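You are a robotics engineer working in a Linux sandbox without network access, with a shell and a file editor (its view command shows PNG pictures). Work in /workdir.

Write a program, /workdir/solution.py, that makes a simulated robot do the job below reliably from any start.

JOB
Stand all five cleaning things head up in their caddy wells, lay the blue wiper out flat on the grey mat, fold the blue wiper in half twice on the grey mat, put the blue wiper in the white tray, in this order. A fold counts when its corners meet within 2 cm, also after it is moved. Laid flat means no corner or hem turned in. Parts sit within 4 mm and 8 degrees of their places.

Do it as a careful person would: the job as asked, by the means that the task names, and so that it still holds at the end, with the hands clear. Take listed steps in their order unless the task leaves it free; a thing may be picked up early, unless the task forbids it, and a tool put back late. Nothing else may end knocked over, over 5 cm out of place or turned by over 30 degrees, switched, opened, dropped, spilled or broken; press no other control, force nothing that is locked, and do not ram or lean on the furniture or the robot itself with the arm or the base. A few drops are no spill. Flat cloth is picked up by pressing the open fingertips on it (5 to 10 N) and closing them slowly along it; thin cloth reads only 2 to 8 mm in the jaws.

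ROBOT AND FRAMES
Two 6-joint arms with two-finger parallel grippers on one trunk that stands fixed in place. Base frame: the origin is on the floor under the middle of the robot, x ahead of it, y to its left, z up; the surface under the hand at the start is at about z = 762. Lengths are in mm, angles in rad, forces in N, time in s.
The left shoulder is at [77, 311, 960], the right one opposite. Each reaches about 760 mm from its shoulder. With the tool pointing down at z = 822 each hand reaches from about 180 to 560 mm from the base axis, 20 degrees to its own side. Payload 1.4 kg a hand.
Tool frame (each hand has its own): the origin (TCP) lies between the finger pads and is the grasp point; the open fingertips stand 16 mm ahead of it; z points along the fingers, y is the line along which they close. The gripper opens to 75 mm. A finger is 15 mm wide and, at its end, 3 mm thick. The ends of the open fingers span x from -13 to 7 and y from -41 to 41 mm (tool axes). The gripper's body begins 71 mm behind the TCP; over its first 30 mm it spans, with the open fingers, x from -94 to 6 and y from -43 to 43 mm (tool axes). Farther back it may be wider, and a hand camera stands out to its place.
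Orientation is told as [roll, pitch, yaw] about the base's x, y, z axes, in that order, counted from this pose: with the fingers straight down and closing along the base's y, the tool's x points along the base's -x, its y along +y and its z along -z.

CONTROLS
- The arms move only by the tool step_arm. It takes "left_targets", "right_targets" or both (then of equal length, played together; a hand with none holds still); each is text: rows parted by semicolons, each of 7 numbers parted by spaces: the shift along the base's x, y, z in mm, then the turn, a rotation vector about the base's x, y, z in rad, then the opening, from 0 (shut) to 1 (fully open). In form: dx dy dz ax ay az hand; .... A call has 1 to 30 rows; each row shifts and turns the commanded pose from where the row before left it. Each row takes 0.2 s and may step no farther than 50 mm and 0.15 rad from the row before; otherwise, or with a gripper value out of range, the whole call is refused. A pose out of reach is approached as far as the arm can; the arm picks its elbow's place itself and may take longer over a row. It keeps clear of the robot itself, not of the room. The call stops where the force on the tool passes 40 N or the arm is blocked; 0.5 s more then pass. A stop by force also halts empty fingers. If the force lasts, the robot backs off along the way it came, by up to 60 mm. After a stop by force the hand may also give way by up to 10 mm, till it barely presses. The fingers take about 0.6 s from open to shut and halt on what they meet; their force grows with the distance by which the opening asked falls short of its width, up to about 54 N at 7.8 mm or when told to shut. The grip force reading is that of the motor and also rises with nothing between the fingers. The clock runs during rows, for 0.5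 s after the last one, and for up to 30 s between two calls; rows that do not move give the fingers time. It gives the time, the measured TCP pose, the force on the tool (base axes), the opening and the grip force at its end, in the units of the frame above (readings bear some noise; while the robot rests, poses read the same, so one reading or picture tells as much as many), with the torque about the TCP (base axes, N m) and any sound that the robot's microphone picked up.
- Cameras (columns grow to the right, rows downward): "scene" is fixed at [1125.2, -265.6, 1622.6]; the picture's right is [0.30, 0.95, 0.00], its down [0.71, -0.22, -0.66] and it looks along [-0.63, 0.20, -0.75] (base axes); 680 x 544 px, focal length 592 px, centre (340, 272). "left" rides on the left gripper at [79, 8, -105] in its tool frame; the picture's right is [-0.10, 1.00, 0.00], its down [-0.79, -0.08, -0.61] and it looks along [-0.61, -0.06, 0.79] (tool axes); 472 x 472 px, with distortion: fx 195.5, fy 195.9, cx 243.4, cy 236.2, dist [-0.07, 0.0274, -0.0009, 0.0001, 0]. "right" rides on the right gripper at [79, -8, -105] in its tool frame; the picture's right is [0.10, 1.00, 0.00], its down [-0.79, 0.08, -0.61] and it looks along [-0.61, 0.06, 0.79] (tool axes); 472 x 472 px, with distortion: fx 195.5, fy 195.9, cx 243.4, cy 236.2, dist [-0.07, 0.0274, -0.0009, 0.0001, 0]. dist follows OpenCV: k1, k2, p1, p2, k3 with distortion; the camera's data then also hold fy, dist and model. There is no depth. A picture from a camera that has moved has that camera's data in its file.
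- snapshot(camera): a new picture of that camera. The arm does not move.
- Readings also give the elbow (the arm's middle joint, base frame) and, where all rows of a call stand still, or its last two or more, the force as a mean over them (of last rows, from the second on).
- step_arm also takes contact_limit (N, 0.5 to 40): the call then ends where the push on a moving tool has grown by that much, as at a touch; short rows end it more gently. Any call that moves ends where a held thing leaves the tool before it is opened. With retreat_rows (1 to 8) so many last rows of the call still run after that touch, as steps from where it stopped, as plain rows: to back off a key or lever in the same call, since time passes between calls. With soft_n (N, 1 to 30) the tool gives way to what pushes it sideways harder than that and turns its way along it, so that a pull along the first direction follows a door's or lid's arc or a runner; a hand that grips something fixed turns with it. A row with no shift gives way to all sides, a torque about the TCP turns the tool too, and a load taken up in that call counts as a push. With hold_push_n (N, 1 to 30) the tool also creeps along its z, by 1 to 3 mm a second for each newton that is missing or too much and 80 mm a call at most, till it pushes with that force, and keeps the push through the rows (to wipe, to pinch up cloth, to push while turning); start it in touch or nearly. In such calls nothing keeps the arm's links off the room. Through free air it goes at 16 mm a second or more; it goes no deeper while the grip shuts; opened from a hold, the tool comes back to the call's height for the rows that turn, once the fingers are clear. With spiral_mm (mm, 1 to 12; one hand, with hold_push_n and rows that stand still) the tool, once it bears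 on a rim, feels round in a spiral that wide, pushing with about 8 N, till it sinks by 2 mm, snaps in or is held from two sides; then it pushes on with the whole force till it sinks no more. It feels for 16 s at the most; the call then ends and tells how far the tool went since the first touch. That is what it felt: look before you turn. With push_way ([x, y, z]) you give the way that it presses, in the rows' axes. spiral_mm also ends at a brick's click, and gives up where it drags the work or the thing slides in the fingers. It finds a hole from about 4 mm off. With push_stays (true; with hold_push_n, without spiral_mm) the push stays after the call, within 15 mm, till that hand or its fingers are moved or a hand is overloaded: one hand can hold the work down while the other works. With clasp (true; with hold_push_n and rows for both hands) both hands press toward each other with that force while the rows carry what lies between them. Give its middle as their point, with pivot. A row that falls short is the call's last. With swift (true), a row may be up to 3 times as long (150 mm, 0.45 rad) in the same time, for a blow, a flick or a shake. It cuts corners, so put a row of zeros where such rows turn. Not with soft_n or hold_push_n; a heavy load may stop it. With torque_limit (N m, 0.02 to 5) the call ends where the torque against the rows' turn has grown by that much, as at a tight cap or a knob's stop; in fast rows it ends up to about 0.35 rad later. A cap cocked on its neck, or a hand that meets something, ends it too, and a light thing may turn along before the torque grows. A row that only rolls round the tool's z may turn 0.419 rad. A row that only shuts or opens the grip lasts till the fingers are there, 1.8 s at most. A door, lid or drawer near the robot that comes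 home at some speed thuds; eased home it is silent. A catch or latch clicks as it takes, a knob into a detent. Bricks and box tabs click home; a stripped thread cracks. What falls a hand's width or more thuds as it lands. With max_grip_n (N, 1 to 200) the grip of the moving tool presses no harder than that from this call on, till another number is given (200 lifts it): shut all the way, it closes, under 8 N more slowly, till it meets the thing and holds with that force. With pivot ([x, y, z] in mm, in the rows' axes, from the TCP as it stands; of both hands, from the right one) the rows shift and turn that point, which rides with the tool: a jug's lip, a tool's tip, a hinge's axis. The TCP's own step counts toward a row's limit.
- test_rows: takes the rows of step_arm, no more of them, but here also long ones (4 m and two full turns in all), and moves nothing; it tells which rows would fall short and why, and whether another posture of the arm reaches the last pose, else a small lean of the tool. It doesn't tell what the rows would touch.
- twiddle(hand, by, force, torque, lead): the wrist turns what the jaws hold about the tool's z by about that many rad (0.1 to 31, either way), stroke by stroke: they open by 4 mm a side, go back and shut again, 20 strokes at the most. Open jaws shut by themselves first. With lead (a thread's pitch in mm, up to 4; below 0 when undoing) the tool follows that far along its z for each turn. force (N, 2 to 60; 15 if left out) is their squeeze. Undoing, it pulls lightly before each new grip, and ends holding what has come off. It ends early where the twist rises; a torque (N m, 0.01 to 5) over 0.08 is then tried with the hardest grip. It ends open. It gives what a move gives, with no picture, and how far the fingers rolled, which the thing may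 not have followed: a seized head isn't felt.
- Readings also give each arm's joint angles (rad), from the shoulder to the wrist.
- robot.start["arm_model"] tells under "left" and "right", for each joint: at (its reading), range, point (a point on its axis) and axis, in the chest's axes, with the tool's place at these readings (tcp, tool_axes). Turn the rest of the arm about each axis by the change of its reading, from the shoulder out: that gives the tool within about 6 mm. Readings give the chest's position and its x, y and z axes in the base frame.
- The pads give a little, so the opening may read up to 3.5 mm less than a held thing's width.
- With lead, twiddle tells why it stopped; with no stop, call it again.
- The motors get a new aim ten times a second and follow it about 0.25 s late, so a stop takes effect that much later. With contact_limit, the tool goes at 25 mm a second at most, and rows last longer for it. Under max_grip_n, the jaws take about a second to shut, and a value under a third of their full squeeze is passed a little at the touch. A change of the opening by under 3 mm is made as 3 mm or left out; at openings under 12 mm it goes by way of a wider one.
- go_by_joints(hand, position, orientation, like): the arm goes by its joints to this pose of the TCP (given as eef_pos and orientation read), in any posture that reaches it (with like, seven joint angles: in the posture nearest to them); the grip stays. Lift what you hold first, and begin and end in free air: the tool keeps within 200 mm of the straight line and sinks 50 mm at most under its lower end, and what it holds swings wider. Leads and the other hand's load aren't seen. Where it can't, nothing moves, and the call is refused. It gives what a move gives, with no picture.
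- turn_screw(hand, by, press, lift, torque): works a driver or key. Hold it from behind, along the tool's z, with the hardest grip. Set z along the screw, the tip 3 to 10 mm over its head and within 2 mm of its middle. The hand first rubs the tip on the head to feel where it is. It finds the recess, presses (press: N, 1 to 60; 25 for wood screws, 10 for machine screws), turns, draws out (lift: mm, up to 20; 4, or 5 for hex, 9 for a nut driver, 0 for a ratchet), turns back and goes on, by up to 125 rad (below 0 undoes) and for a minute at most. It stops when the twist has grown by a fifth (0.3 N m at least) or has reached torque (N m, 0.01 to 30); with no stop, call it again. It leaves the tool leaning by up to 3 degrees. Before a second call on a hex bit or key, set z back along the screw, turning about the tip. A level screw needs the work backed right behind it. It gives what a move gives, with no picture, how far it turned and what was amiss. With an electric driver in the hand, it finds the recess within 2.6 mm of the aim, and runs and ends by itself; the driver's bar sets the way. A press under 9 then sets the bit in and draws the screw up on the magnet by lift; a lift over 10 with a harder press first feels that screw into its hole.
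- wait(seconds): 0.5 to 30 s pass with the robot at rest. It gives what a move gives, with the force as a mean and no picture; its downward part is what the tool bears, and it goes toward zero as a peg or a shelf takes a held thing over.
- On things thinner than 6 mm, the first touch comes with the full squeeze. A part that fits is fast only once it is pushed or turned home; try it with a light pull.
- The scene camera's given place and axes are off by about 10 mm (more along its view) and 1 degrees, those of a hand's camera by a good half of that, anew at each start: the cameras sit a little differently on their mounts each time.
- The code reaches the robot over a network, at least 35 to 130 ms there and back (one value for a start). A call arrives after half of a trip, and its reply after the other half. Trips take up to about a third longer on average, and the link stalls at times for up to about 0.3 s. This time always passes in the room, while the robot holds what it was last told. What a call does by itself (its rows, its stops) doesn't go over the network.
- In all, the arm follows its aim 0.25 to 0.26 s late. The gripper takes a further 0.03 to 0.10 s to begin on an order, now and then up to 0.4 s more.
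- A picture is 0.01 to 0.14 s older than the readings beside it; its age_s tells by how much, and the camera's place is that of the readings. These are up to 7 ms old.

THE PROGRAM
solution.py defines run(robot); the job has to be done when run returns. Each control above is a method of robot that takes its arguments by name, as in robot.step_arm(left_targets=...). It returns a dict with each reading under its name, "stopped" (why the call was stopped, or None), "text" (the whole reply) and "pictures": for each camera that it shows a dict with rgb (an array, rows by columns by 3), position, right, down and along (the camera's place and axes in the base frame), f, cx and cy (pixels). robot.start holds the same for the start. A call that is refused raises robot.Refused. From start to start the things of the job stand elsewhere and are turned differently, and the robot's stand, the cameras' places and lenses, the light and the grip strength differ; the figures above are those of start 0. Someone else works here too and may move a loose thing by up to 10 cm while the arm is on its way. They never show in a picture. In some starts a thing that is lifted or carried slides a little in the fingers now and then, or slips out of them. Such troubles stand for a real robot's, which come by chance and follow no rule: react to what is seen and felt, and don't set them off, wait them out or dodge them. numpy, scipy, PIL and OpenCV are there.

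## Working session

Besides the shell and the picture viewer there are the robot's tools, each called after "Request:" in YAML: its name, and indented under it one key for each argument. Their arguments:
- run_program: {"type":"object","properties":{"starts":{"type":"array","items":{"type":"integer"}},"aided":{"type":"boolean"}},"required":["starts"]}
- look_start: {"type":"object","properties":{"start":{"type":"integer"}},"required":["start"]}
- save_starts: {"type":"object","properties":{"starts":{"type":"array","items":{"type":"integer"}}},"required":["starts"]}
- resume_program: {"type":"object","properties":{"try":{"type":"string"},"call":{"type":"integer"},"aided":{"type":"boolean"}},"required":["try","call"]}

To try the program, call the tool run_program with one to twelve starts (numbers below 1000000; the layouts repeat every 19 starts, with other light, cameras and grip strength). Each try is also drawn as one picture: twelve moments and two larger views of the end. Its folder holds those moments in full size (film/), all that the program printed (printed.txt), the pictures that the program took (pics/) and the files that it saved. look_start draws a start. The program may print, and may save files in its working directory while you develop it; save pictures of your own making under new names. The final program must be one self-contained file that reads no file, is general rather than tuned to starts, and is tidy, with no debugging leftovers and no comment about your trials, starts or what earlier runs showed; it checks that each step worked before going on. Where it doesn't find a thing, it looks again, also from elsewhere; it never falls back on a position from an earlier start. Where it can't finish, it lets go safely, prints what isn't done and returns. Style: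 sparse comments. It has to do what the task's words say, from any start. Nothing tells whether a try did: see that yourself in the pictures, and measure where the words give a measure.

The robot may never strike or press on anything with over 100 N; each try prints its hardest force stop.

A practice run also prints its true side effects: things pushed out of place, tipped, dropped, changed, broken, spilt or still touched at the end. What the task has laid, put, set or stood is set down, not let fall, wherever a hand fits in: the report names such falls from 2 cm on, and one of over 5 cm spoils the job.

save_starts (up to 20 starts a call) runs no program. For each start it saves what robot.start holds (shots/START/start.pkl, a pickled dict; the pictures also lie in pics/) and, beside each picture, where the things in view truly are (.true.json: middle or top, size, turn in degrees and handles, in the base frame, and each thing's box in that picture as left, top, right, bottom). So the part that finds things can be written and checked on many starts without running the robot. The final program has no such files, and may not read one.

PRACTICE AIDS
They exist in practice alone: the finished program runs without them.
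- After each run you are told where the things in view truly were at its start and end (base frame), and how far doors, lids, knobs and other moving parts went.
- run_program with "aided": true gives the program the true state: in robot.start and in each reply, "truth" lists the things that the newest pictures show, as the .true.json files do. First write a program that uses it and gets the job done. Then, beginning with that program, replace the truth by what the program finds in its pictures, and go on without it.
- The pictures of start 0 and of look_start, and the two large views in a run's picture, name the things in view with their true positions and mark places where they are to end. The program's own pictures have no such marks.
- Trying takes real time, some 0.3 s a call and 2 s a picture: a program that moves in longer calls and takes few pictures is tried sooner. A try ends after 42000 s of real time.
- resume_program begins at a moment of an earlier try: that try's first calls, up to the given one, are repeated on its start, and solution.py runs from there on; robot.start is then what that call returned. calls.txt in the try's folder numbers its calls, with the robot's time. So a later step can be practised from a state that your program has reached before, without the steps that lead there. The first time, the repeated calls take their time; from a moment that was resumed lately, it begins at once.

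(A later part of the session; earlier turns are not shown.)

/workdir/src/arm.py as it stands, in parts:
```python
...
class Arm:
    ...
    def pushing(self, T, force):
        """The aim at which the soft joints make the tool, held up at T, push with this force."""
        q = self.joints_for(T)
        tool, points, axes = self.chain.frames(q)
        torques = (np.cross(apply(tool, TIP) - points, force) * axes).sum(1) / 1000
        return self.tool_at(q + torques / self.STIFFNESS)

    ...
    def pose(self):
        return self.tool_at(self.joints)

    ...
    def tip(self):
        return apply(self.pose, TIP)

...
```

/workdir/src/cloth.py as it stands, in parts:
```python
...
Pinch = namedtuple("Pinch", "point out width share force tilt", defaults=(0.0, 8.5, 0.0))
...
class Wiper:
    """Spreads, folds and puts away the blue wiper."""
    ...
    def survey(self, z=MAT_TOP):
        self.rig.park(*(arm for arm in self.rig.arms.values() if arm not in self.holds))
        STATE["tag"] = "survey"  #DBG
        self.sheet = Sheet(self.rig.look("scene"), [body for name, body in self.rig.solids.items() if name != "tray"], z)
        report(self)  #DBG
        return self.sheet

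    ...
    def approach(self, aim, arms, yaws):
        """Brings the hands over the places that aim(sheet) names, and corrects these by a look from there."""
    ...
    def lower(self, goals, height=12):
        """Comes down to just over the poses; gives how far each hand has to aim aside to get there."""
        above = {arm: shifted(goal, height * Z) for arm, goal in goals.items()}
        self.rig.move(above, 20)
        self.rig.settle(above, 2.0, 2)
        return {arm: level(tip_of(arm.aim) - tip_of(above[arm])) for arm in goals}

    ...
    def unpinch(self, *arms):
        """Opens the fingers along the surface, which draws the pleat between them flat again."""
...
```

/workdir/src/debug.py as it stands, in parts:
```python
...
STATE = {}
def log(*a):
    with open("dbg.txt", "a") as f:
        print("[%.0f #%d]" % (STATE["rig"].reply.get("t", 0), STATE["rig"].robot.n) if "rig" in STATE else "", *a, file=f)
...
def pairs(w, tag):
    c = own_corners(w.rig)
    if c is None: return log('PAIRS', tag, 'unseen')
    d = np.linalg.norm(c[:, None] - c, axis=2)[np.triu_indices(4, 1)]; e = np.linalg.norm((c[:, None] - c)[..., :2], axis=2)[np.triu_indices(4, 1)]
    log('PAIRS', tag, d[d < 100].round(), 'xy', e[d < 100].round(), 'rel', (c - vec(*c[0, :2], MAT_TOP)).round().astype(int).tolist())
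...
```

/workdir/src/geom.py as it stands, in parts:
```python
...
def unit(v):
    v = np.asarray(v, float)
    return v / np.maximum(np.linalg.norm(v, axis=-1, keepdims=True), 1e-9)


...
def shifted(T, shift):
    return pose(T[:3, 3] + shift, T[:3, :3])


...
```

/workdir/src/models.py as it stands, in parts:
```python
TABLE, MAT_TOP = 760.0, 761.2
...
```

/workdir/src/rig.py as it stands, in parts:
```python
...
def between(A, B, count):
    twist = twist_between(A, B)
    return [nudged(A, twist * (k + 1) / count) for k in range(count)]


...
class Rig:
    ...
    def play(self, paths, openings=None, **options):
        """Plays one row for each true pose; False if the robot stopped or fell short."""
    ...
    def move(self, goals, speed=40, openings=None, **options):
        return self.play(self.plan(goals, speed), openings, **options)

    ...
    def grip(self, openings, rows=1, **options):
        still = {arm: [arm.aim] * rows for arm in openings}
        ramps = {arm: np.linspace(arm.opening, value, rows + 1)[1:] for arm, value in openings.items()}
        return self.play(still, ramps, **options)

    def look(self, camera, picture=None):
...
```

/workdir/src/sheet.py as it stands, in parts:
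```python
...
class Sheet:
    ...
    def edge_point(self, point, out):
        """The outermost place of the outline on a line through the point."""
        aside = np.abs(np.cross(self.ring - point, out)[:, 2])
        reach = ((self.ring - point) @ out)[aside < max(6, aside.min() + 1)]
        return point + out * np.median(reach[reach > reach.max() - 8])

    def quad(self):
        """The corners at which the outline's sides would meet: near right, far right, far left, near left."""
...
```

```bash
cd /workdir && cat src/rig.py src/sheet.py
```

```text
class Trouble(Exception):
    """Something that the current step can't cope with."""


def between(A, B, count):
    twist = twist_between(A, B)
    return [nudged(A, twist * (k + 1) / count) for k in range(count)]


def steps_for(A, B, speed):
    twist = twist_between(A, B)
    return max(1, int(np.ceil(max(norm(twist[:3]) / speed, norm(twist[3:]) * 335 / speed))))


def find_square(view, colour, half, z):
    """Pose of the level rectangle of this colour that stands out best from the table, with its score."""
    cell, best = 6.0, (-1.0, None)
    ticks = np.arange(-150, 151) * cell
    for yaw in np.radians(np.arange(-45, 45, 5)):
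        frame = pose((450, 0, z), rot(yaw * Z))
        points = apply(frame, np.stack(np.meshgrid(ticks, ticks, [0], indexing="ij"), -1)[:, :, 0])
        own, table = (view.evidence(points, name)[0] for name in (colour, "table"))
        inner, outer = (tuple(np.round(2 * (np.array(half)[::-1] + more) / cell).astype(int) | 1) for more in (-3, 20))
        total = lambda image, size: cv2.boxFilter(image, -1, size, normalize=False, borderType=cv2.BORDER_CONSTANT)
        ring = (total(table - own, outer) - total(table - own, inner)) / (np.prod(outer) - np.prod(inner))
        score = (total(own - table, inner) / np.prod(inner) + ring) / 2
        at = np.unravel_index(score.argmax(), score.shape)
        if score[at] > best[0]:
            best = (float(score[at]), pose(points[at], frame[:3, :3]))
    return best


class Rig:
    """The robot: motion in true poses, and pictures with true camera poses."""

    def __init__(self, robot):
        self.robot = robot
        self.arms = {side: Arm(robot.start, side) for side in SIDES}
        self.left, self.right = self.arms["left"], self.arms["right"]
        self.gains = {camera: vec(1.06, 1, 1) for camera in ("scene", *SIDES)}
        self.scene_pose = self.mat = None
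        self.solids = {}
        self.reply = robot.start

    def other(self, arm):
        return self.right if arm is self.left else self.left

    def note(self, reply):
        self.reply = reply
        for arm in self.arms.values():
            arm.take(reply)

    def wait(self, seconds):
        self.note(self.robot.wait(seconds=seconds))

    def play(self, paths, openings=None, **options):
        """Plays one row for each true pose; False if the robot stopped or fell short."""
        count = max(len(path) for path in paths.values())
        commands, grips = {}, {}
        for arm, path in paths.items():
            path = np.array(list(path) + [path[-1]] * (count - len(path)))
            joints = arm.joints_for(path)
            if (arm.chain.margin(joints) < min(-0.03, arm.chain.margin(arm.joints) - 0.03)).any():
                raise Trouble(f"a move lies beyond the {arm.side} arm's reach")
            commands[arm] = arm.chain.forward(joints)
            grips[arm] = np.broadcast_to((openings or {}).get(arm, arm.opening), count)
        rows = {arm: [] for arm in paths}
        for k in range(count):
            before = {arm: commands[arm][k - 1] if k else arm.command for arm in paths}
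            parts = max(steps_for(before[arm], commands[arm][k], 49) for arm in paths)
            for arm in paths:
                twist = twist_between(before[arm], commands[arm][k]) / parts
                twist[np.abs(twist) < vec(*[0.02] * 3, *[1e-4] * 3)] = 0
                rows[arm] += [np.r_[twist, grips[arm][k]]] * parts
        for first in range(0, len(rows[arm]), 30):
            batch = {arm: rows[arm][first:first + 30] for arm in paths}
            text = {arm.side + "_targets": ";".join(" ".join(f"{v:.5f}" for v in row) for row in batch[arm]) for arm in paths}
            self.note(self.robot.step_arm(**text, **options))
            stopped = self.reply["stopped"] or any("out of reach" in key for key in self.reply)
            for arm in paths:
                arm.opening = batch[arm][-1][6]
                for row in batch[arm]:
                    arm.command = nudged(arm.command, row[:6])
                if stopped or "hold_push_n" in options or "soft_n" in options:
                    arm.command = arm.reading
                if stopped and np.ptp(grips[arm]):
                    arm.opening = min(1.0, arm.gap / 75)
            if stopped:
                log("stopped", self.reply["stopped"], [self.reply[key] for key in self.reply if "out of reach" in key])  #DBG
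                return False
        return True

    def plan(self, goals, speed=40, starts=None):
        """Straight moves, together, through one pose or a list of poses for each arm."""
        stops = {arm: [starts[arm] if starts else arm.aim, *np.reshape(goal, (-1, 4, 4))] for arm, goal in goals.items()}
        paths = {arm: [] for arm in goals}
        for k in range(1, len(next(iter(stops.values())))):
            count = max(steps_for(way[k - 1], way[k], speed) for way in stops.values())
            for arm, way in stops.items():
                paths[arm] += between(way[k - 1], way[k], count)
        return paths

    def move(self, goals, speed=40, openings=None, **options):
        return self.play(self.plan(goals, speed), openings, **options)

    def clearance(self, paths, gap=None, skip=()):
        """For each row, the least distance of the moving arms from the things, the trunk and each other."""
        solids = [body for name, body in self.solids.items() if name not in skip]
        balls = {arm: arm.balls(paths[arm], gap) if arm in paths else arm.balls([arm.aim]) for arm in self.arms.values()}
        return np.min([apart(*balls.values()) - 10] + [room(balls[arm], solids) for arm in paths], 0)

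    def allows(self, paths, margin=6, **options):
        STATE["asked"] = (self, paths, options)  #DBG
        return all(arm.reaches(path, 0.02).all() for arm, path in paths.items()) and self.clearance(paths, **options).min() > margin

    def travel(self, arm, goal, opening=None):
        """Swings the arm to a pose, over or round what is in the way."""
        if arm.tip[2] < TABLE + 35:
            self.play({arm: leaned(arm, between(arm.aim, shifted(arm.aim, 60 * Z), 3))})
        start, gap = arm.aim, max(arm.gap, 75 * (opening or 0))
        lowest = lambda path: np.min((lambda centres, radii: centres[..., 2] - radii)(*arm.balls(path, gap)), -1)
        floor = min(TABLE + 80, lowest([start, goal]).min() - 3)
        ends = self.clearance({arm: [start, goal]}, gap).min()
        raised = lambda T, z, aside=0: leaned(arm, shifted(T, vec(0, aside * arm.sign, max(0, z - T[2, 3]))))[0]
        ways = [[]] + [[raised(start, z, aside), raised(goal, z, aside)] for aside in (0, 70) for z in (860, 920, 980, 1040)]
        ways += [[raised(start, z), self.rest_pose(arm), raised(goal, z)] for z in (920, 1020)]
        for margin in (min(25, ends - 3), min(8, ends - 5)):
            for way in ways:
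                stops = [start, *way, goal]
                path = np.concatenate([self.joint_path(arm, a, b) for a, b in zip(stops, stops[1:])])
                if self.allows({arm: path}, margin, gap=gap) and lowest(path).min() > floor:
                    if self.play({arm: path}, None if opening is None else {arm: opening}):
                        return
                    raise Trouble(f"the {arm.side} arm was stopped on its way")
        raise Trouble(f"there is no free way for the {arm.side} arm")

    def settle(self, goals, within=1.2, tries=3):
        """Aims beyond the goals by what the joints' friction holds the tools back."""
        for _ in range(tries):
            misses = {arm: level(tip_of(goal) - arm.tip) for arm, goal in goals.items()}
            aims = {arm: [shifted(arm.aim, miss)] for arm, miss in misses.items() if within < norm(miss) < 15}
            if not aims:
                break
            self.play(aims)

    def joint_path(self, arm, start, goal, speed=42):
        first, last = arm.joints_for(np.array([start, goal]))
        rough = arm.tool_at(np.linspace(first, last, 7))
        count = max(steps_for(a, b, speed / 6) for a, b in zip(rough, rough[1:]))
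        return arm.tool_at(np.linspace(first, last, count + 1)[1:])

    def grip(self, openings, rows=1, **options):
        still = {arm: [arm.aim] * rows for arm in openings}
        ramps = {arm: np.linspace(arm.opening, value, rows + 1)[1:] for arm, value in openings.items()}
        return self.play(still, ramps, **options)

    def look(self, camera, picture=None):
        picture = picture or self.robot.snapshot(camera=camera)["pictures"][camera]
        view = View(picture, self.gains[camera])
        view.name = camera
        if camera in self.arms:
            arm = self.arms[camera]
            view.pose = arm.pose @ arm.true_mount()
            for way in (-1, 1):
                view.cover(apply(arm.pose, finger_corners(arm.gap, way)))
        elif self.scene_pose is not None:
            view.pose = self.scene_pose
        for arm in self.arms.values():
            if arm.side != camera and self.scene_pose is not None:
                view.cover_balls(*arm.balls(arm.pose))
        record(self, view, picture)  #DBG
        return view

    def balance(self, view):
        ticks = np.linspace(-0.9, 0.9, 25)
        points = apply(self.mat.pose, np.stack(np.meshgrid(*np.outer(MAT_HALF, ticks), [0]), -1).reshape(-1, 3))
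        pixels = view.project(points)
        colours = view.sample(pixels[view.shows(pixels)])
        colours = colours[likeness(colours, "white") > 0.1]
        if len(colours) > 40:
            grey = np.median(colours, 0)
            self.gains[view.name] = self.gains[view.name] * (140 if view.name == "scene" else grey[1]) / grey

    def find_mat(self):
        """Finds the mat, which then is the landmark for all cameras."""
        view = self.look("scene")
        score, place = find_square(view, "white", MAT_HALF, MAT_TOP)
        self.mat = Body(MAT, place, spread_of((15, 15, 0.01), (0.001, 0.001, 4)))
        self.balance(view)
        view = self.look("scene")
        view.spread = spread_of(10, 0.7)
        align([view], [self.mat], (14, 8, 4, 2, 2))
        self.mat.spread, self.scene_pose = None, view.pose
        return score > 0.3 and self.mat.share > 0.5

    def learn(self, arm):
        """Takes a picture with the hand's camera and improves the arm's model from the mat in it."""
        view = self.look(arm.side)
        self.register(arm, view)
        return view

    def register(self, arm, view):
        view.spread = arm.camera_spread(arm.joints)
        doubt = np.sqrt(np.diag(view.spread))
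        reach = min(40, 3 + 2 * doubt[:3].max() + 450 * doubt[3:].max())
        told = view.pose
        if not arm.sightings:
            view.pose = shifted(told, self.mat.pose[:3, 3] - find_square(view, "white", MAT_HALF, MAT_TOP)[1][:3, 3])
        first = view.pose
        for wider in (1, 2.5):
            view.pose, view.spread = first, view.spread * wider ** 2
            align([view], [self.mat], [r for r in (40, 28, 18, 12, 8, 5) if r <= 1.4 * reach * wider] + [3, 2, 2])
            if self.mat.share > 0.45:
                break
        view.spread = None
        log("register", arm.side, "reach %.0f found %.0f share %.2f" % (reach, self.mat.found, self.mat.share),  #DBG
            twist_between(told, view.pose) * vec(1, 1, 1, 57.3, 57.3, 57.3))  #DBG
        if self.mat.found < 50 or self.mat.share < 0.45:
            view.pose = told
            return False
        if not self.left.sightings + self.right.sightings:
            # The hand knows its place better than the scene camera knows the mat's.
            shift = (arm.reading - view.pose @ inv(arm.mount))[:3, 3] * vec(1, 1, 0)
            view.pose, self.mat.pose, self.scene_pose = (shifted(T, shift) for T in (view.pose, self.mat.pose, self.scene_pose))
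        arm.add_sighting(view, arm.joints)
        arm.calibrate()
        return True

    def calibrate(self, arm):
        """Shows the mat to the hand's camera from several postures."""
        centre, side = self.mat.pose[:3, 3], arm.sign
        looks = [(-20, 20, 235, 0.0, 0.15, 0.0), (10, 110, 200, -0.9, 0.3, -0.6), (30, -40, 180, 0.7, 0.35, 0.0),
                 (110, 90, 190, -1.5, 0.55, 0.0), (-70, 120, 170, -0.5, 0.5, -1.6), (-60, 10, 240, 0.2, 0.55, 0.2),
                 (-40, 170, 230, -1.3, 0.3, 1.0), (230, 30, 155, -0.3, 0.45, -0.3)]
        for x, y, z, yaw, lean, way in looks:
            place = centre + vec(x, y * side, z)
            place[0] = max(place[0], 350)
            for back in range(0, 300, 15):
                goal = tool_pose(place - back * unit((place - arm.chain.base) * vec(1, 1, 0)), yaw * side, lean, way * side)
                if arm.reaches(goal, 0.08):
                    self.play({arm: self.joint_path(arm, arm.aim, goal)}, {arm: 1.0})
                    self.wait(0.5)
                    view = self.look(arm.side)
                    if self.register(arm, view):
                        if len(arm.sightings) == 1:
                            self.balance(view)
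                        arm.add_fingertips(view)
                    break
        if len(arm.sightings) < 3:
            raise Trouble(f"the {arm.side} hand's camera could not be calibrated on the mat")
        arm.calibrate()

    def rest_pose(self, arm):
        return tool_pose((270, 440 * arm.sign, 1010), 0.5 * arm.sign, 0.15, 0.6 * arm.sign)

    def park(self, *arms):
        for arm in arms or sorted(self.arms.values(), key=lambda arm: arm.tip[0]):
            if norm(twist_between(arm.aim, self.rest_pose(arm))) > 5:
                self.travel(arm, self.rest_pose(arm))
def crossing(first, second):
    """Where two level lines, each a point and a direction, meet."""
    (p, u), (q, v) = first, second
    sine = np.cross(u, v)[2]
    return p + u * np.cross(q - p, v)[2] / (sine if abs(sine) > 1e-3 else 1e-3)


def line_through(points):
    ux, uy, x, y = cv2.fitLine(np.float32(points[:, :2]), cv2.DIST_HUBER, 2.0, 0.01, 0.01).ravel()
    return vec(x, y, MAT_TOP), vec(ux, uy, 0)


Corner = namedtuple("Corner", "index point inward angle")


class Sheet:
    """The wiper's outline as seen from above, pieced together from pictures."""

    CELL = 2.0
    GRID = np.stack(np.meshgrid(np.arange(140, 900, CELL), np.arange(-720, 520, CELL), [MAT_TOP], indexing="ij"), -1)[:, :, 0]

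    def __init__(self, view, solids=(), z=MAT_TOP):
        self.z = z
        self.blue = view.evidence(self.GRID + (z + 1.5 - MAT_TOP) * Z, "wiper")[0]
        for solid in solids:
            self.blue[solid.gap(self.GRID + 5 * Z) < 5] = 0
        self.trace()

    def refine(self, view, centre, radius=90):
        """Takes a part of the outline from a closer picture; what stands up is cut back by both pictures."""
        near = np.linalg.norm((self.GRID - centre)[..., :2], axis=-1) < radius
        blue, shown = view.evidence(self.GRID[near] + (self.z + 1.5 - MAT_TOP) * Z, "wiper")
        if shown[self.blue[near] > 0.5].any() and blue[shown & (self.blue[near] > 0.5)].mean() < 0.4:
            raise Trouble("the blue wiper isn't where it was seen")
        self.blue[near] = np.where(shown, np.minimum(blue, ndimage.maximum_filter(self.blue, 9)[near]), self.blue[near])
        self.trace()

    def trace(self):
        mask = cv2.morphologyEx(np.uint8(self.blue > 0.55), cv2.MORPH_OPEN, np.ones((2, 2), np.uint8), anchor=(0, 0))
        mask = np.roll(mask, (1, 1), (0, 1))
        contour = max(cv2.findContours(mask, cv2.RETR_EXTERNAL, cv2.CHAIN_APPROX_NONE)[0], key=cv2.contourArea, default=None)
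        if contour is None or cv2.contourArea(contour) * self.CELL ** 2 < 4000:
            raise Trouble("the blue wiper isn't in sight")
        ring = ndimage.gaussian_filter1d(self.GRID[contour[:, 0, 1], contour[:, 0, 0]], 1.0, axis=0, mode="wrap")
        twice = np.cross(ring, np.roll(ring, -1, 0))[:, 2].sum()
        ring = np.concatenate([ring, ring[:1]])[::1 if twice > 0 else -1]
        run = np.r_[0, np.cumsum(np.linalg.norm(np.diff(ring, axis=0), axis=1))]
        self.ring = np.stack([np.interp(np.arange(0, run[-1], self.CELL), run, ring[:, k]) for k in range(3)], 1)
        self.area = abs(twice) / 2 + run[-1] * self.CELL / 2
        self.box = np.c_[cv2.boxPoints(cv2.minAreaRect(np.float32(self.ring[:, :2]))), np.full(4, MAT_TOP)]
        self.middle = self.box.mean(0)
        self.corners = self.find_corners()

    def stretch(self, first, last):
        return self.ring[np.arange(first, first + (last - first) % len(self.ring) + 1) % len(self.ring)]

    def find_corners(self):
        before, after = (unit(np.roll(self.ring, k, 0) - self.ring) for k in (12, -12))
        angles = np.arctan2(np.cross(after, before)[:, 2], (after * before).sum(1)) % (2 * np.pi)
        corners = []
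        for k in np.flatnonzero((angles == ndimage.minimum_filter1d(angles, 21, mode="wrap")) & (angles < 2.5)):
            point = crossing(line_through(self.stretch(k - 14, k - 3)), line_through(self.stretch(k + 3, k + 14)))
            corners.append(Corner(k, point if norm(point - self.ring[k]) < 7 else self.ring[k], unit(before[k] + after[k]), angles[k]))
        return corners

    def corner_near(self, point):
        return min(self.corners, key=lambda corner: norm(corner.point - point) + 15 * corner.angle)

    def edge_point(self, point, out):
        """The outermost place of the outline on a line through the point."""
        aside = np.abs(np.cross(self.ring - point, out)[:, 2])
        reach = ((self.ring - point) @ out)[aside < max(6, aside.min() + 1)]
        return point + out * np.median(reach[reach > reach.max() - 8])

    def quad(self):
        """The corners at which the outline's sides would meet: near right, far right, far left, near left."""
        corners = self.box[np.argsort([bearing(corner - self.middle) for corner in self.box])]
        for reach in (40, 20):
            lines = []
            for a, b in zip(corners, np.roll(corners, -1, 0)):
                along, across = (self.ring - a) @ (b - a) / norm(b - a) ** 2, np.cross(self.ring - a, unit(b - a))[:, 2]
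                side = self.ring[(np.abs(along - 0.5) < 0.42) & (np.abs(across) < reach)]
                lines.append(line_through(side) if len(side) > 20 else (a, unit(b - a)))
            corners = np.array([crossing(lines[k - 1], lines[k]) for k in range(4)])
        return corners

    def misfit(self, length, width):
        """By how many mm the outline departs from a rectangle: in its sides' lengths, in their course, and at each corner."""
        corners = self.quad()
        ends = np.roll(corners, -1, 0)
        sides = np.linalg.norm(ends - corners, axis=1)
        size = min(np.abs(sides - np.tile(pair, 2)).max() for pair in ((length, width), (width, length)))
        gaps = np.linalg.norm(self.ring[:, None] - corners, axis=2)
        strays = np.abs([np.cross(self.ring - a, unit(b - a))[:, 2] for a, b in zip(corners, ends)]).min(0)
        return float(size), float(strays[gaps.min(1) > 30].max()), gaps.min(0)
```

```bash
cd /workdir && cat src/cam.py src/shape.py src/debug.py exp_lib.py exp_i.py exp_s.py b.sh build.py lg.sh
```

```text
# Ranges of log(red / green), log(blue / green) and brightness, where the mat reads (140, 140, 140).
COLOURS = {
    "mat": ((-0.08, 0.10), (-0.07, 0.07), (80, 215)),
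    "table": ((-1.6, -0.13), (-0.25, 0.03), (12, 170)),
    "wiper": ((-0.85, -0.15), (0.14, 0.50), (28, 255)),
    "slate": ((-0.22, 0.00), (0.10, 0.32), (50, 215)),
    "white": ((-0.13, 0.12), (-0.10, 0.08), (70, 260)),
    "tray": ((-0.06, 0.12), (-0.09, 0.06), (95, 260)),
    "frosted": ((-0.15, 0.15), (-0.10, 0.08), (45, 220)),
    "black": ((-0.10, 0.25), (-0.08, 0.22), (5, 95)),
    "green": ((-1.8, -0.35), (-0.9, -0.33), (25, 170)),
    "orange": ((0.25, 1.3), (-1.9, -0.35), (55, 260)),
    "yellow": ((-0.03, 0.20), (-2.2, -0.50), (70, 260)),
    "blue": ((-2.6, -0.45), (0.28, 1.0), (35, 260)),
    "bristle": ((0.08, 0.28), (-0.50, -0.16), (50, 235)),
}


def likeness(rgb, colour):
    red, green, blue = (rgb[..., k] + 6.0 for k in range(3))
    value = np.maximum(np.maximum(red, green), blue) - 6.0
    soft = 0.035 + 1.2 / green
    (r0, r1), (b0, b1), (v0, v1) = COLOURS[colour]
    r, b = np.log(red / green), np.log(blue / green)
    out = (np.maximum(np.maximum(r0 - r, r - r1), 0) ** 2 + np.maximum(np.maximum(b0 - b, b - b1), 0) ** 2) / soft ** 2
    out += (np.maximum(v0 - value, 0) / (0.15 * v0)) ** 2 + (np.maximum(value - v1, 0) / (0.1 * v1)) ** 2
    return np.exp(-0.5 * out)


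class View:
    """A colour-balanced picture with its lens and the camera's pose."""

    def __init__(self, picture, gain=(1.06, 1.0, 1.0)):
        self.raw = np.asarray(picture["rgb"])
        self.height, self.width = self.raw.shape[:2]
        axes = np.array([picture[k] for k in ("right", "down", "along")], float).T
        self.told = pose(picture["position"], Rotation.from_matrix(axes).as_matrix())
        self.pose, self.spread = self.told, None
        self.focal = vec(picture["f"], picture.get("fy", picture["f"]))
        self.centre = vec(picture["cx"], picture["cy"]) - 0.5
        self.dist = np.array(picture.get("dist", [0] * 5), float)
        self.image = cv2.GaussianBlur(self.raw.astype(np.float32), (0, 0), 0.6) * np.float32(gain)
        self.covered = np.zeros((self.height, self.width), np.float32)
        self.maps = {}

    @property
    def eye(self):
        return self.pose[:3, 3]

    def distort(self, x, y):
        k1, k2, p1, p2, k3 = self.dist
        r2 = np.minimum(x * x + y * y, 5.0)
        gain = 1 + r2 * (k1 + r2 * (k2 + r2 * k3))
        return (x * gain + 2 * p1 * x * y + p2 * (r2 + 2 * x * x),
                y * gain + p1 * (r2 + 2 * y * y) + 2 * p2 * x * y)

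    def pixels(self, local):
        depth = np.maximum(local[..., 2], 0.01)
        bent = self.distort(local[..., 0] / depth, local[..., 1] / depth)
        return np.stack(bent, -1) * self.focal + self.centre

    def project(self, points):
        return self.pixels(apply(inv(self.pose), points))

    def rays(self, pixels):
        seen = (np.asarray(pixels, float) - self.centre) / self.focal
        flat = seen.copy()
        for _ in range(12):
            flat += 0.8 * (seen - np.stack(self.distort(flat[..., 0], flat[..., 1]), -1))
        return unit(np.concatenate([flat, np.ones_like(flat[..., :1])], -1)) @ self.pose[:3, :3].T

    def on_level(self, pixels, z):
        rays = self.rays(pixels)
        return self.eye + rays * (z - self.eye[2]) / np.minimum(rays[..., 2:], -1e-3)

    def sample(self, pixels, image=None):
        image = self.image if image is None else image
        shape = np.shape(pixels)[:-1]
        flat = np.clip(np.reshape(pixels, (-1, 2)), -10, 2000)
        padded = np.zeros(((len(flat) // 512 + 1) * 512, 2), np.float32)
        padded[:len(flat)] = flat
        got = cv2.remap(image, padded.reshape(-1, 512, 2), None, cv2.INTER_LINEAR, borderMode=cv2.BORDER_REPLICATE)
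        return got.reshape(len(padded), -1)[:len(flat)].reshape(shape + image.shape[2:])

    def shows(self, pixels, border=3):
        inside = ((pixels[..., 0] > border) & (pixels[..., 0] < self.width - 1 - border)
                  & (pixels[..., 1] > border) & (pixels[..., 1] < self.height - 1 - border))
        return inside & (self.sample(pixels, self.covered) < 0.5)

    def map(self, colour):
        if colour not in self.maps:
            self.maps[colour] = likeness(self.image, colour).astype(np.float32)
        return self.maps[colour]

    def evidence(self, points, colour):
        """How much the picture shows this colour at these places, and which of them it shows at all."""
        pixels = self.project(points)
        shown = self.shows(pixels)
        return self.sample(pixels, self.map(colour)) * shown, shown

    def cover(self, corners):
        """Marks what a convex solid with these corners hides."""
        local = apply(inv(self.pose), corners)
        pairs = np.triu_indices(len(local), 1)
        local = np.concatenate([local[pairs[0]] * f + local[pairs[1]] * (1 - f) for f in np.linspace(0, 1, 5)])
        local = local[local[:, 2] > 0.3 * np.linalg.norm(local, axis=1)]
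        if len(local) > 2:
            hull = cv2.convexHull(np.round(self.pixels(local)).astype(np.int32))
            cv2.fillConvexPoly(self.covered, hull, 1.0)

    def cover_balls(self, centres, radii):
        for local, radius in zip(apply(inv(self.pose), centres), radii):
            if local[2] > 0.3 * norm(local):
                size = self.focal[0] * (radius + 6) * norm(local) / local[2] ** 2
                cv2.circle(self.covered, tuple(int(round(v)) for v in self.pixels(local)), int(size) + 1, 1.0, -1)
class Shape:
    """A stack of round or oblong sections along z: (foot, top, half size at foot, at top, colour)."""

    def __init__(self, sections, step=3.0, beside=None, hollow=None):
        self.sections, self.step, self.beside, self.hollow = sections, step, beside, hollow
        self.round = np.isscalar(sections[0][2])
        self.length = max(section[1] for section in sections)
        self.radius = max(norm(np.atleast_1d(half)) for section in sections for half in section[2:4])
        self.edges = []
        for foot, top, low, high, colour in sections:
            if colour:
                self.add_solid(self.ring(low, foot), self.ring(high, top), colour)

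    def ring(self, half, z):
        if self.round:
            angles = np.arange(40) * np.pi / 20
            return np.c_[half * np.cos(angles), half * np.sin(angles), np.full(40, z)]
        return np.c_[np.array([[1, -1], [1, 1], [-1, 1], [-1, -1]]) * half, np.full(4, z)]

    def add_edge(self, a, b, faces, colour):
        count = max(1, round(norm(b - a) / self.step))
        for f in (np.arange(count) + 0.5) / count:
            self.edges.append((a + f * (b - a), unit(b - a), *faces, min(1.0, norm(b - a) / self.step), colour))
        self.table = None

    def add_solid(self, low, high, colour):
        sides = unit(np.cross(np.roll(low, -1, 0) - low, high - low))
        for k, side in enumerate(sides):
            after = (k + 1) % len(low)
            self.add_edge(low[k], low[after], (side, -Z, side - Z), colour)
            self.add_edge(high[k], high[after], (side, Z, side + Z), colour)
            self.add_edge(low[k], high[k], (side, sides[k - 1], side + sides[k - 1]), colour)

    def add_rim(self, ring, colour, hole=False):
        """The border of a level face: an edge from whichever side above it is seen."""
        for a, b in zip(ring, np.roll(ring, -1, 0)):
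            self.add_edge(a, b, (Z, -Z, np.cross(b - a, -Z if hole else Z)), colour)

    def gap(self, local):
        """Distance of points from the surface, below zero inside."""
        gaps = []
        for foot, top, low, high, _ in self.sections:
            f = np.clip((local[..., 2] - foot) / (top - foot), 0, 1)
            if self.round:
                across = [np.hypot(local[..., 0], local[..., 1]) - (low + f * (high - low))]
            else:
                across = [np.abs(local[..., k]) - (low[k] + f * (high[k] - low[k])) for k in (0, 1)]
            parts = np.array(across + [np.maximum(foot - local[..., 2], local[..., 2] - top)])
            gaps.append(np.sqrt((np.maximum(parts, 0) ** 2).sum(0)) + np.minimum(parts.max(0), 0))
        return np.maximum(np.min(gaps, 0), -self.hollow.gap(local) if self.hollow else -np.inf)

    def outline(self, eye):
        """Points of the outline seen from eye, with tangent, outward direction, weight and colour."""
        if self.table is None:
            self.table = [np.array(column) for column in zip(*self.edges)]
        point, tangent, first, second, out, weight, colour = self.table
        toward = unit(eye - point)
        keep = ((first * toward).sum(1) > 0) != ((second * toward).sum(1) > 0)
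        return point[keep], tangent[keep], unit(out[keep]), weight[keep], colour[keep]


class Body:
    """A shape at a pose, with the covariance of that pose (None where it is taken as known)."""

    def __init__(self, shape, T=None, spread=None):
        self.shape, self.pose, self.spread = shape, T, spread
        self.found = self.share = 0.0

    def gap(self, points):
        return self.shape.gap(apply(inv(self.pose), points))


def spread_of(shift, turn):
    return np.diag(np.r_[np.broadcast_to(shift, 3), np.radians(np.broadcast_to(turn, 3))] ** 2)


def hidden(points, eye, solids):
    out = np.zeros(len(points), bool)
    if len(points) and solids:
        runs = np.r_[np.arange(2, 30, 3.0), np.arange(30, 220, 6.0)]
        along = points[:, None] + unit(eye - points)[:, None] * runs[:, None]
        for solid in solids:
            out |= solid.gap(along).min(1) < -0.3
    return out


def find_edges(view, pixels, normals, colours, reach, beside):
    """Searches along each normal for the place where its colour ends."""
    offsets = np.arange(-reach - 3, reach + 3.01, 0.5)
    profile = view.sample(pixels[:, None] + normals[:, None] * offsets[:, None])
    width = len(offsets) - 12
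    part = lambda shift: profile[:, 6 + shift:6 + shift + width]
    inner, outer = (part(-3) + part(-4)) / 2, (part(3) + part(4)) / 2
    slope = np.linalg.norm(part(1) - part(-1), axis=2)
    score = np.zeros(slope.shape)
    for colour in set(colours):
        rows = colours == colour
        other = likeness(outer[rows], beside) if beside else 1 - likeness(outer[rows], colour)
        if colour == "slate":
            other = np.maximum(other, np.clip((inner[rows].sum(2) / (outer[rows].sum(2) + 1) - 1.1) * 4, 0, 1))
        score[rows] = likeness(inner[rows], colour) * other
    score *= slope / (slope + 0.06 * inner.max(2) + 3) * np.exp(-0.4 * (offsets[6:-6] / reach) ** 2)
    score[:, 1:-1] *= (slope[:, 1:-1] >= slope[:, :-2]) & (slope[:, 1:-1] >= slope[:, 2:])
    best = score[:, 1:-1].argmax(1) + 1
    rows = np.arange(len(pixels))
    before, peak, after = (slope[rows, best + k] for k in (-1, 0, 1))
    found = offsets[6:-6][best] + 0.25 * (before - after) / np.minimum(before - 2 * peak + after, -1e-3)
    found = pixels + normals * found[:, None]
    return found, (score[rows, best] > 0.15) & view.shows(found)


def match_outline(view, body, reach, solids):
    point, tangent, out, weight, colour = body.shape.outline(apply(inv(body.pose), view.eye))
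    world = apply(body.pose, point)
    pixels = view.project(world)
    keep = view.shows(pixels)
    keep[keep] = ~hidden(world[keep], view.eye, solids)
    if not keep.any():
        return None
    point, world, pixels, weight = point[keep], world[keep], pixels[keep], weight[keep]
    tangent = view.project(world + 0.1 * tangent[keep] @ body.pose[:3, :3].T) - pixels
    normal = unit(np.c_[tangent[:, 1], -tangent[:, 0]])
    outward = view.project(world + 0.1 * out[keep] @ body.pose[:3, :3].T) - pixels
    normal *= np.where((outward * normal).sum(1) < 0, -1, 1)[:, None]
    weight = weight * np.minimum(np.linalg.norm(tangent, axis=1) * 10 * body.shape.step / 3, 1.5)
    found, good = find_edges(view, pixels, normal, colour[keep], reach, body.shape.beside)
    return point[good], found[good], normal[good], weight[good], weight.sum()


def align(views, bodies, reaches=(8, 4, 2, 2), others=()):
    """Moves the uncertain cameras and bodies until the outlines lie on the pictures' edges."""
    free = [item for item in (*views, *bodies) if item.spread is not None]
    slot = {id(item): slice(6 * k, 6 * k + 6) for k, item in enumerate(free)}
    start = [item.pose for item in free]
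    prior = np.zeros((6 * len(free),) * 2)
    for item in free:
        prior[slot[id(item)], slot[id(item)]] = np.linalg.inv(item.spread)
    x = np.zeros(len(prior))
    solids = [body for body in (*bodies, *others) if body.shape.length > 3]
    for reach in reaches:
        matches = [(view, body, match_outline(view, body, reach, solids)) for view in views for body in bodies]
        matches = [match for match in matches if match[2] is not None]
        for scale in (reach / 2, reach / 4, reach / 5):
            info, pull = np.zeros_like(prior), np.zeros_like(x)
            tally = {id(body): [0.0, 1e-6] for body in bodies}
            for view, body, (point, found, normal, weight, total) in matches:
                world = apply(body.pose, point)
                pixels = view.project(world)
                miss = ((pixels - found) * normal).sum(1)
                slope = np.stack([((view.project(world + 0.1 * a) - pixels) * normal).sum(1) * 10 for a in (X, Y, Z)], 1)
                J = np.zeros((len(point), len(x)))
                for item, sign in ((view, -1), (body, 1)):
                    if id(item) in slot:
                        J[:, slot[id(item)]] = sign * np.c_[slope, np.cross(world - item.pose[:3, 3], slope)]
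                w = weight / (1 + (miss / max(scale, 0.5)) ** 2) ** 2 / (0.7 + 0.3 * reach) ** 2 * 2
                info += J.T @ (J * w[:, None])
                pull += J.T @ (w * miss)
                tally[id(body)][0] += weight[np.abs(miss) < 1.2].sum()
                tally[id(body)][1] += total
            if free:
                x -= np.linalg.solve(info + prior, pull + prior @ x)
            for item, first in zip(free, start):
                item.pose = nudged(first, x[slot[id(item)]])
    for body in bodies:
        body.found, body.share = tally[id(body)][0], tally[id(body)][0] / tally[id(body)][1]
    for item in free:
        item.info = info[slot[id(item)], slot[id(item)]]
import pickle, os, base64, zlib
np.set_printoptions(precision=1, suppress=True, linewidth=200)
LOG = []
STATE = {}
def log(*a):
    with open("dbg.txt", "a") as f:
        print("[%.0f #%d]" % (STATE["rig"].reply.get("t", 0), STATE["rig"].robot.n) if "rig" in STATE else "", *a, file=f)
class Spy:
    def __init__(s, robot):
        s.r = robot; s.start = robot.start; s.Refused = robot.Refused; s.truth = robot.start.get("truth"); s.n = 0
    def __getattr__(s, name):
        f = getattr(s.r, name)
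        def call(**k):
            r = f(**k); s.n += 1
            if name == "snapshot": s.truth = r.get("truth")
            return r
        return call
def record(rig, view, picture):
    STATE["rig"] = rig
    view.number = rig.robot.n
    LOG.append(dict(n=rig.robot.n, cam=view.name, view=view, lens={k: v for k, v in picture.items() if k != "rgb"}, gain=rig.gains[view.name].copy(),
                    truth=rig.robot.truth, tools={s: a.pose for s, a in rig.arms.items()}, gaps={s: a.gap for s, a in rig.arms.items()},
                    joints={s: a.joints for s, a in rig.arms.items()}, t=rig.reply.get("t"), tag=STATE.get("tag")))
    for e in LOG[-12:-11]:
        if "view" in e: e["pose"] = e.pop("view").pose
def dump(rig, **more):
    out = [{**{k: v for k, v in e.items() if k != "view"}, **({"pose": e["view"].pose} if "view" in e else {})} for e in LOG]
    arms = {s: dict(error=a.error, doubt=a.doubt, mount=a.mount, tips=[t[:2] for t in a.tips], sightings=a.sightings) for s, a in rig.arms.items()}
    start = {k: v for k, v in rig.robot.start.items() if k != "pictures"}
    pickle.dump(dict(log=out, arms=arms, mat=rig.mat.pose if rig.mat else None, scene=rig.scene_pose, start=start, gains=rig.gains, **more), open("log.pkl", "wb"))
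def truth(rig, name):
    return next((t for t in rig.robot.truth or [] if name in t["name"]), None)
def checkpoint(rig, name, **more):
    """Saves what a resumed run needs."""
    st = STATE.get("start") or rig.robot.start
    start = {k: v for k, v in st.items() if k not in ("pictures", "text")}
    start["pictures"] = {c: {**p, "rgb": np.zeros((4, 4, 3), np.uint8)} for c, p in st["pictures"].items()}
    arms = {s: dict(error=a.error, doubt=a.doubt, sightings=a.sightings, tips=[t[:2] for t in a.tips], opening=a.opening, command=a.command) for s, a in rig.arms.items()}
    pickle.dump(dict(n=rig.robot.n, t=rig.reply.get('t', 0), start=start, arms=arms, mat=rig.mat.pose, scene=rig.scene_pose, gains=rig.gains, solids={n: b.pose for n, b in rig.solids.items()}, more=more), open(f"cp_{rig.robot.n:04d}_{name}.pkl", "wb"))
def restore(robot):
    Ds = [pickle.loads(zlib.decompress(base64.b64decode(r))) for r in RESUME]
    D = min(Ds, key=lambda D: sum(norm(np.array(D['start']['arm_model'][s]['tcp']) * 0 + D['arms'][s]['command'][:3, 3] - robot.start[s + '_eef_pos']) for s in SIDES) + 10 * abs(D.get('t', 0) - robot.start['t']))
    spy = Spy(robot); now = spy.start; spy.start = STATE["start"] = D["start"]; spy.n = D["n"]
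    rig = Rig(spy); STATE["rig"] = rig
    rig.mat, rig.scene_pose, rig.gains = Body(MAT, D["mat"]), D["scene"], D["gains"]
    rig.solids = {n: Body({**SHAPES, 'caddy': CADDY, 'tray': TRAY}[n], T) for n, T in D.get('solids', {}).items()}
    rig.note(now)
    for s, a in rig.arms.items():
        a.__dict__.update(D["arms"][s]); v = View(D["start"]["pictures"][s]); a.tips = [(*t, v.pixels) for t in a.tips]
    return rig, D["more"]
def fixed(rig, p):
    c = np.array(next(t for t in rig.robot.start['truth'] if t['name'] == 'grey mat')['top']); c[2] = MAT_TOP
    return apply(rig.mat.pose @ inv(pose(c)), p)
def own_corners(rig):
    t = truth(rig, 'blue wiper')
    return t and fixed(rig, np.array(t['own_corners']))
def report(w):
    t = truth(w.rig, 'blue wiper'); S = w.sheet
    if not t: return log('SURVEY area %.2f' % (S.area / SIDE ** 2), np.hstack(S.misfit(SIDE, SIDE)).round())
    c = STATE['own'] = own_corners(w.rig); d = np.linalg.norm(c[:, None] - c, axis=2); q = S.quad()
    log('SURVEY open', t['lies_open'], 'area %.2f' % (S.area / SIDE ** 2), 'misfit', np.hstack(S.misfit(SIDE, SIDE)).round(), 'quad', np.linalg.norm(q - np.roll(q, 1, 0), axis=1).round(),
        'D', d[np.triu_indices(4, 1)].round(), 'z', (c[:, 2] - MAT_TOP).round(), 'top', t['top_z'])
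def miss_of(w):
    if 'own' not in STATE: return ''
    return np.linalg.norm(w.sheet.quad()[:, None] - STATE['own'], axis=2).min(1).round()
def pairs(w, tag):
    c = own_corners(w.rig)
    if c is None: return log('PAIRS', tag, 'unseen')
    d = np.linalg.norm(c[:, None] - c, axis=2)[np.triu_indices(4, 1)]; e = np.linalg.norm((c[:, None] - c)[..., :2], axis=2)[np.triu_indices(4, 1)]
    log('PAIRS', tag, d[d < 100].round(), 'xy', e[d < 100].round(), 'rel', (c - vec(*c[0, :2], MAT_TOP)).round().astype(int).tolist())
def judge(w, what, *points):
    LOG[-1].setdefault('marks', []).extend(points)
    if 'own' in STATE:
        d = np.linalg.norm((np.array(points)[:, None] - STATE['own'])[..., :2], axis=2); log('CHOICE', what, d.argmin(1), d.min(1).round())
def why():
    if 'asked' not in STATE: return ''
    rig, paths, o = STATE['asked']; b = {a: a.balls(np.array(paths[a]) if a in paths else [a.aim], o.get('gap')) for a in rig.arms.values()}; out = []
    for a, p in paths.items():
        q = a.joints_for(np.array(p)); m = a.chain.margin(q); j = np.minimum(q - a.chain.range[:, 0] - vec(0, 0, .25, 0, .1, 0), a.chain.range[:, 1] - q)[m.argmin()].argmin()
        near = min((room(b[a], [s]).min(), n) for n, s in rig.solids.items())
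        out.append('%s reach %.2f %d/%d j%d beam %.0f room %.0f %s' % (a.side[0], m.min(), m.argmin(), len(m), j, room(b[a], []).min(), *near))
    return '; '.join(out) + ' apart %.0f' % apart(*b.values()).min()
RESUME = None
def true_solids(rig):
    for t in rig.robot.start['truth']:
        n={'cleaning caddy':'caddy','white tray':'tray','cleaning gel bottle':'gel bottle'}.get(t['name'],t['name'])
        sh={**SHAPES,'caddy':CADDY,'tray':TRAY}.get(n)
        if n=='wiper tray': rig.solids['tray']=Body(TRAY,pose(fixed(rig,vec(*t['top'][:2],TABLE)),rot(np.radians(t['yaw'])*Z)))
        elif sh and n!='tray':
            R=rot(np.radians(t['yaw'])*Z)
            if t['tilt']>45: R=R@rot(np.pi/2*X)
            rig.solids[n]=Body(sh,pose(fixed(rig,np.array(t['centre']))-R[:,2]*t['size'][2]/2,R))
def setup(robot):
    if RESUME:
        rig,STATE['more']=restore(robot)
        if 'tray' not in rig.solids: true_solids(rig)
        return rig
    rig=Rig(Spy(robot)); rig.find_mat(); true_solids(rig); STATE['more']={}
    rig.park(rig.left)
    for arm in (rig.right,rig.left):
        rig.calibrate(arm); e=arm.error
        log(arm.side,len(arm.sightings),len(arm.tips),np.degrees(e[:6]),e[6:9],np.degrees(e[9:12]),e[12:15],np.degrees(e[15:18]))
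        rig.park(arm)
    checkpoint(rig,'cal')
    return rig
def run(robot):
    import traceback
    rig=setup(robot)
    try: main(rig)
    except Exception: log(traceback.format_exc()[-700:]); print('EXCEPTION')
    dump(rig)
def main(rig):
    w = Wiper(rig); w.survey()
    w.lay_ridge(0.5); w.survey(MAT_TOP + 2); pairs(w, 'half'); checkpoint(rig, 'half')
    w.fold_over(0.8); w.survey(MAT_TOP + 4); pairs(w, 'quarter'); checkpoint(rig, 'quarter')
    w.put_away(); w.survey(MAT_TOP + 6); pairs(w, 'tray')
def trial(w, arm, edge_of, width, outside, tilt, force, share=1, watch=None):
    rig = w.rig
    def scoop(sheet):
        edge, out = edge_of(sheet)
        return {arm: Pinch(edge + (outside - width / 2) * out, out, width, share, force, tilt)}
    pinches, poses = w.approach(scoop, [arm], None); p = pinches[arm]; P = poses[arm]
    if watch:
        o = rig.other(arm)
        for T in watch(p):
            try: rig.travel(o, T, 1.0); break
            except Trouble as t: log('watch', t, why())
    lag = w.lower({arm: P[1]})[arm]
    push = [shifted(arm.pushing(T, -force * Z), lag) for T in [P[1], *between(P[1], P[2], 8)]]
    def see(tag):
        STATE['tag'] = 'sc %s %.1f' % (tag, arm.gap); rig.look(arm.side)
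        if watch: rig.look(rig.other(arm).side)
        log(tag, 'gap', arm.gap, arm.squeeze, arm.tip - p.point, arm.force, 'tilt %.3f' % (arm.pose[2, 1] * np.sign(arm.pose[:3, 1] @ p.out)))
    rig.move({arm: [shifted(P[1], lag), push[0]]}, 8); see('down')
    op = np.linspace(width / 75, 0, 9)
    for k in (1, 3, 5, 7):
        rig.play({arm: push[k:k + 2]}, {arm: op[k:k + 2]}); see('k%d' % k)
    rig.move({arm: shifted(P[2], 25 * Z)}, 12); see('up')
    rig.move({arm: [shifted(P[2], 45 * Z - 20 * p.out), shifted(P[2], 80 * Z - 55 * p.out)]}, 15); see('high'); rig.look('scene'); pairs(w, 'high')
def main(rig):
    w = Wiper(rig); w.survey(MAT_TOP + 2)
    def left_end(sheet):
        c = sheet.quad(); out = unit(c[2:].sum(0) - c[:2].sum(0))
        return sheet.edge_point(c[3] + 0.57 * (c[2] - c[3]), out), out
    L = rig.left
    trial(w, rig.right, left_end, 44, 7, 0.04, 10, watch=lambda p: [leaned(L, at_tip(p.point + vec(dx, dy, 30), tool_pose((0, 0, 0), -1.2, 0.5, -1.2)[:3, :3]))[0] for dx, dy in ((-20, 95), (-20, 120), (-30, 150))])
#!/bin/bash
# b.sh "a.py b.py" [checkpoint glob]
cat /workdir/exp_lib.py $1 > /tmp/main.py; python3 /workdir/build.py /tmp/main.py "${@:2}"
import sys,re,base64,zlib,glob
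# build.py main.py [final | checkpoint-file]: concatenates the parts
parts=open('/workdir/parts.txt').read().split()
final=len(sys.argv)>2 and sys.argv[2]=='final'
txt=[open(f'/workdir/src/{p}.py').read().rstrip('\n') for p in parts if not(final and p=='debug')]+[open(sys.argv[1]).read().rstrip('\n')]
s='\n\n\n'.join(txt)+'\n'
if final: s=''.join(l for l in s.splitlines(True) if '#DBG' not in l)
elif len(sys.argv)>2:
    fs=[sorted(glob.glob(g))[-1] for g in sys.argv[2:]]; print('resume from',fs)
    s=s.replace('RESUME = None','RESUME = %r'%[base64.b64encode(zlib.compress(open(f,'rb').read())) for f in fs])
open('/workdir/solution.py','w').write(s); compile(s,'solution.py','exec')
#!/bin/bash
# lg.sh NNN : compact logs
for d in $(ls -d /workdir/runs/$1_start* | sort -V); do echo -n "== ${d##*start} "; grep -h "SURVEY\|CHOICE\|TROUBLE\|span\|stopped\|Error\|GAP\|NOTE\|PAIRS" $d/dbg.txt | sed -E 's/^\[[0-9]+ #([0-9]+)\] SURVEY open ([0-9.]+) .*misfit (\[[^]]*\]).* D (\[[^]]*\]) z (\[[^]]*\]).*/|#\1 \2/; s/^\[[0-9]+ #[0-9]+\] //; s/span ([0-9]+).*/s\1/; s/CHOICE //; s/PAIRS //; s/ rel .*//; s/NOTE //; s/lifted (.)[a-z]+ GAP /\1/; s/stopped stopped in row.*held thing left.*/LEFT/; s/\. *\]/]/g; s/\[ +/[/g' | cut -c1-200 | tr '\n' ' '; echo; done
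```

```bash
cd /workdir && ls runs/045_start6/cp_* runs/044_start6/cp_* && cat sc.py && cat > exp_s.py <<'EOF'
def trial(w, arm, side, at, width, outside, tilt, force, rise=0.0):
    rig = w.rig
    def scoop(sheet):
        c = sheet.quad(); (near, far), out = c[:1:-1] if side > 0 else c[:2], side * unit(c[2:].sum(0) - c[:2].sum(0))
        edge = sheet.edge_point(near + at * (far - near), out)
        return {arm: Pinch(edge + (outside - width / 2) * out, out, width, 1, force, tilt)}
    pinches, poses = w.approach(scoop, [arm], None); p = pinches[arm]; P = poses[arm]
    lag = w.lower({arm: P[1]})[arm]
    push = [shifted(arm.pushing(T, -force * Z), lag) for T in [P[1], *between(P[1], P[2], 8)]]
    rec = []
    def see(tag, pic=True):
        STATE['tag'] = 'sc %s %.1f' % (tag, arm.gap)
        if pic: rig.look(arm.side)
        rec.append('%s g%.1f s%.0f in%.0f z%.1f t%.3f' % (tag, arm.gap, arm.squeeze, -(arm.tip - p.point) @ p.out, arm.tip[2] - MAT_TOP, -arm.pose[2, 1] * np.sign(arm.pose[:3, 1] @ p.out)))
    rig.move({arm: [shifted(P[1], lag), push[0]]}, 8); see('down')
    op = np.linspace(width / 75, 0, 9)
    for k in (1, 3, 5, 7):
        rig.play({arm: push[k:k + 2]}, {arm: op[k:k + 2]}); see('k%d' % k)
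    rig.grip({arm: 0.0})
    rig.move({arm: shifted(P[2], 25 * Z)}, 12); see('up')
    log('NOTE', side, at, width, outside, tilt, force, '|', ' | '.join(rec))
    w.holds[arm] = (p, P[2])
    rig.move({arm: shifted(P[2], 4 * Z)}, 12)
    w.unpinch(arm)
    w.survey(MAT_TOP + 2); pairs(w, 'after')
def main(rig):
    w = Wiper(rig); w.survey(MAT_TOP + 2); pairs(w, 'before')
    trial(w, rig.right, 1, 0.57, 56, 8, 0.06, 10)
    trial(w, rig.left, -1, 0.57, 56, 8, 0.03, 10)
    trial(w, rig.right, 1, 0.3, 66, 8, 0.06, 10)
EOF
./b.sh exp_s.py 'runs/045_start6/cp_*half.pkl'
```

```text
runs/044_start6/cp_0143_flat.pkl
runs/044_start6/cp_0169_half.pkl
runs/044_start6/cp_0186_quarter.pkl
runs/045_start6/cp_0172_half.pkl
runs/045_start6/cp_0190_quarter.pkl
exec(open('dev.py').read())
D=load_run('runs/'+sys.argv[1]); ims={}; s=float(sys.argv[2]) if len(sys.argv)>2 else 3; h=int(sys.argv[3]) if len(sys.argv)>3 else 42; act=sys.argv[4] if len(sys.argv)>4 else 'right'
for e in D['log']:
    if not (e['tag'] or '').startswith('sc') or e['cam']=='scene': continue
    v=view_of(e); c=np.clip(v.project(tip_of(e['tools'][act])).astype(int),h,471-h); im=up(np.clip(v.image[c[1]-h:c[1]+h,c[0]-h:c[0]+h]*1.15,0,255).astype(np.uint8),s)
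    text(im,e['tag'][3:]); ims.setdefault(e['cam'],[]).append(im)
save('a',grid(sum(ims.values(),[]),7))
resume from ['runs/045_start6/cp_0172_half.pkl']
```

Request:
resume_program:
  try: "045_start6"
  call: 172
  aided: true

```text
start 6: the program ran to its end; ended at 356 s after 73 calls; force stops 0; side effects: none; picture: runs/047_start6/film.png
truly, at the start (base frame, mm): cleaning caddy middle [584.0, 328.0, 778.0], turned 80.0 degrees; alcohol dispenser middle [381.0, 247.0, 806.0], turned -101.0 degrees; swab tube middle [445.0, 327.0, 803.0], turned 67.0 degrees; flux pen middle [197.0, 372.0, 768.0], turned -179.0 degrees; board brush middle [283.0, 325.0, 776.0], turned -1.0 degrees; cleaning gel bottle middle [290.0, 440.0, 804.0], turned 176.0 degrees; blue wiper middle [300.0, -296.0, 782.0], its own corners [[245.0, -243.0, 761.0], [271.0, -364.0, 768.0], [300.0, -360.0, 782.0], [360.0, -226.0, 760.0]], 27% lying open; grey mat top [405.0, 0.0, 762.0], turned -90.0 degrees; wiper tray top [564.0, -329.0, 764.0], turned -85.0 degrees; white plastic bag middle [631.0, 610.0, 788.0]
truly, at the end (base frame, mm): cleaning caddy middle [584.0, 328.0, 778.0], turned 80.0 degrees; alcohol dispenser middle [381.0, 247.0, 806.0], turned -101.0 degrees; swab tube middle [445.0, 327.0, 803.0], turned 67.0 degrees; flux pen middle [197.0, 372.0, 768.0], turned -179.0 degrees; board brush middle [283.0, 325.0, 776.0], turned -1.0 degrees; cleaning gel bottle middle [290.0, 440.0, 804.0], turned 176.0 degrees; blue wiper middle [370.0, -40.0, 769.0], its own corners [[425.0, 83.0, 763.0], [430.0, 78.0, 763.0], [429.0, -154.0, 763.0], [399.0, -120.0, 764.0]], 38% lying open; grey mat top [405.0, 0.0, 762.0], turned -90.0 degrees; wiper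 tray top [564.0, -329.0, 764.0], turned -85.0 degrees; white tray middle [564.0, -329.0, 772.0], turned -85.0 degrees
```

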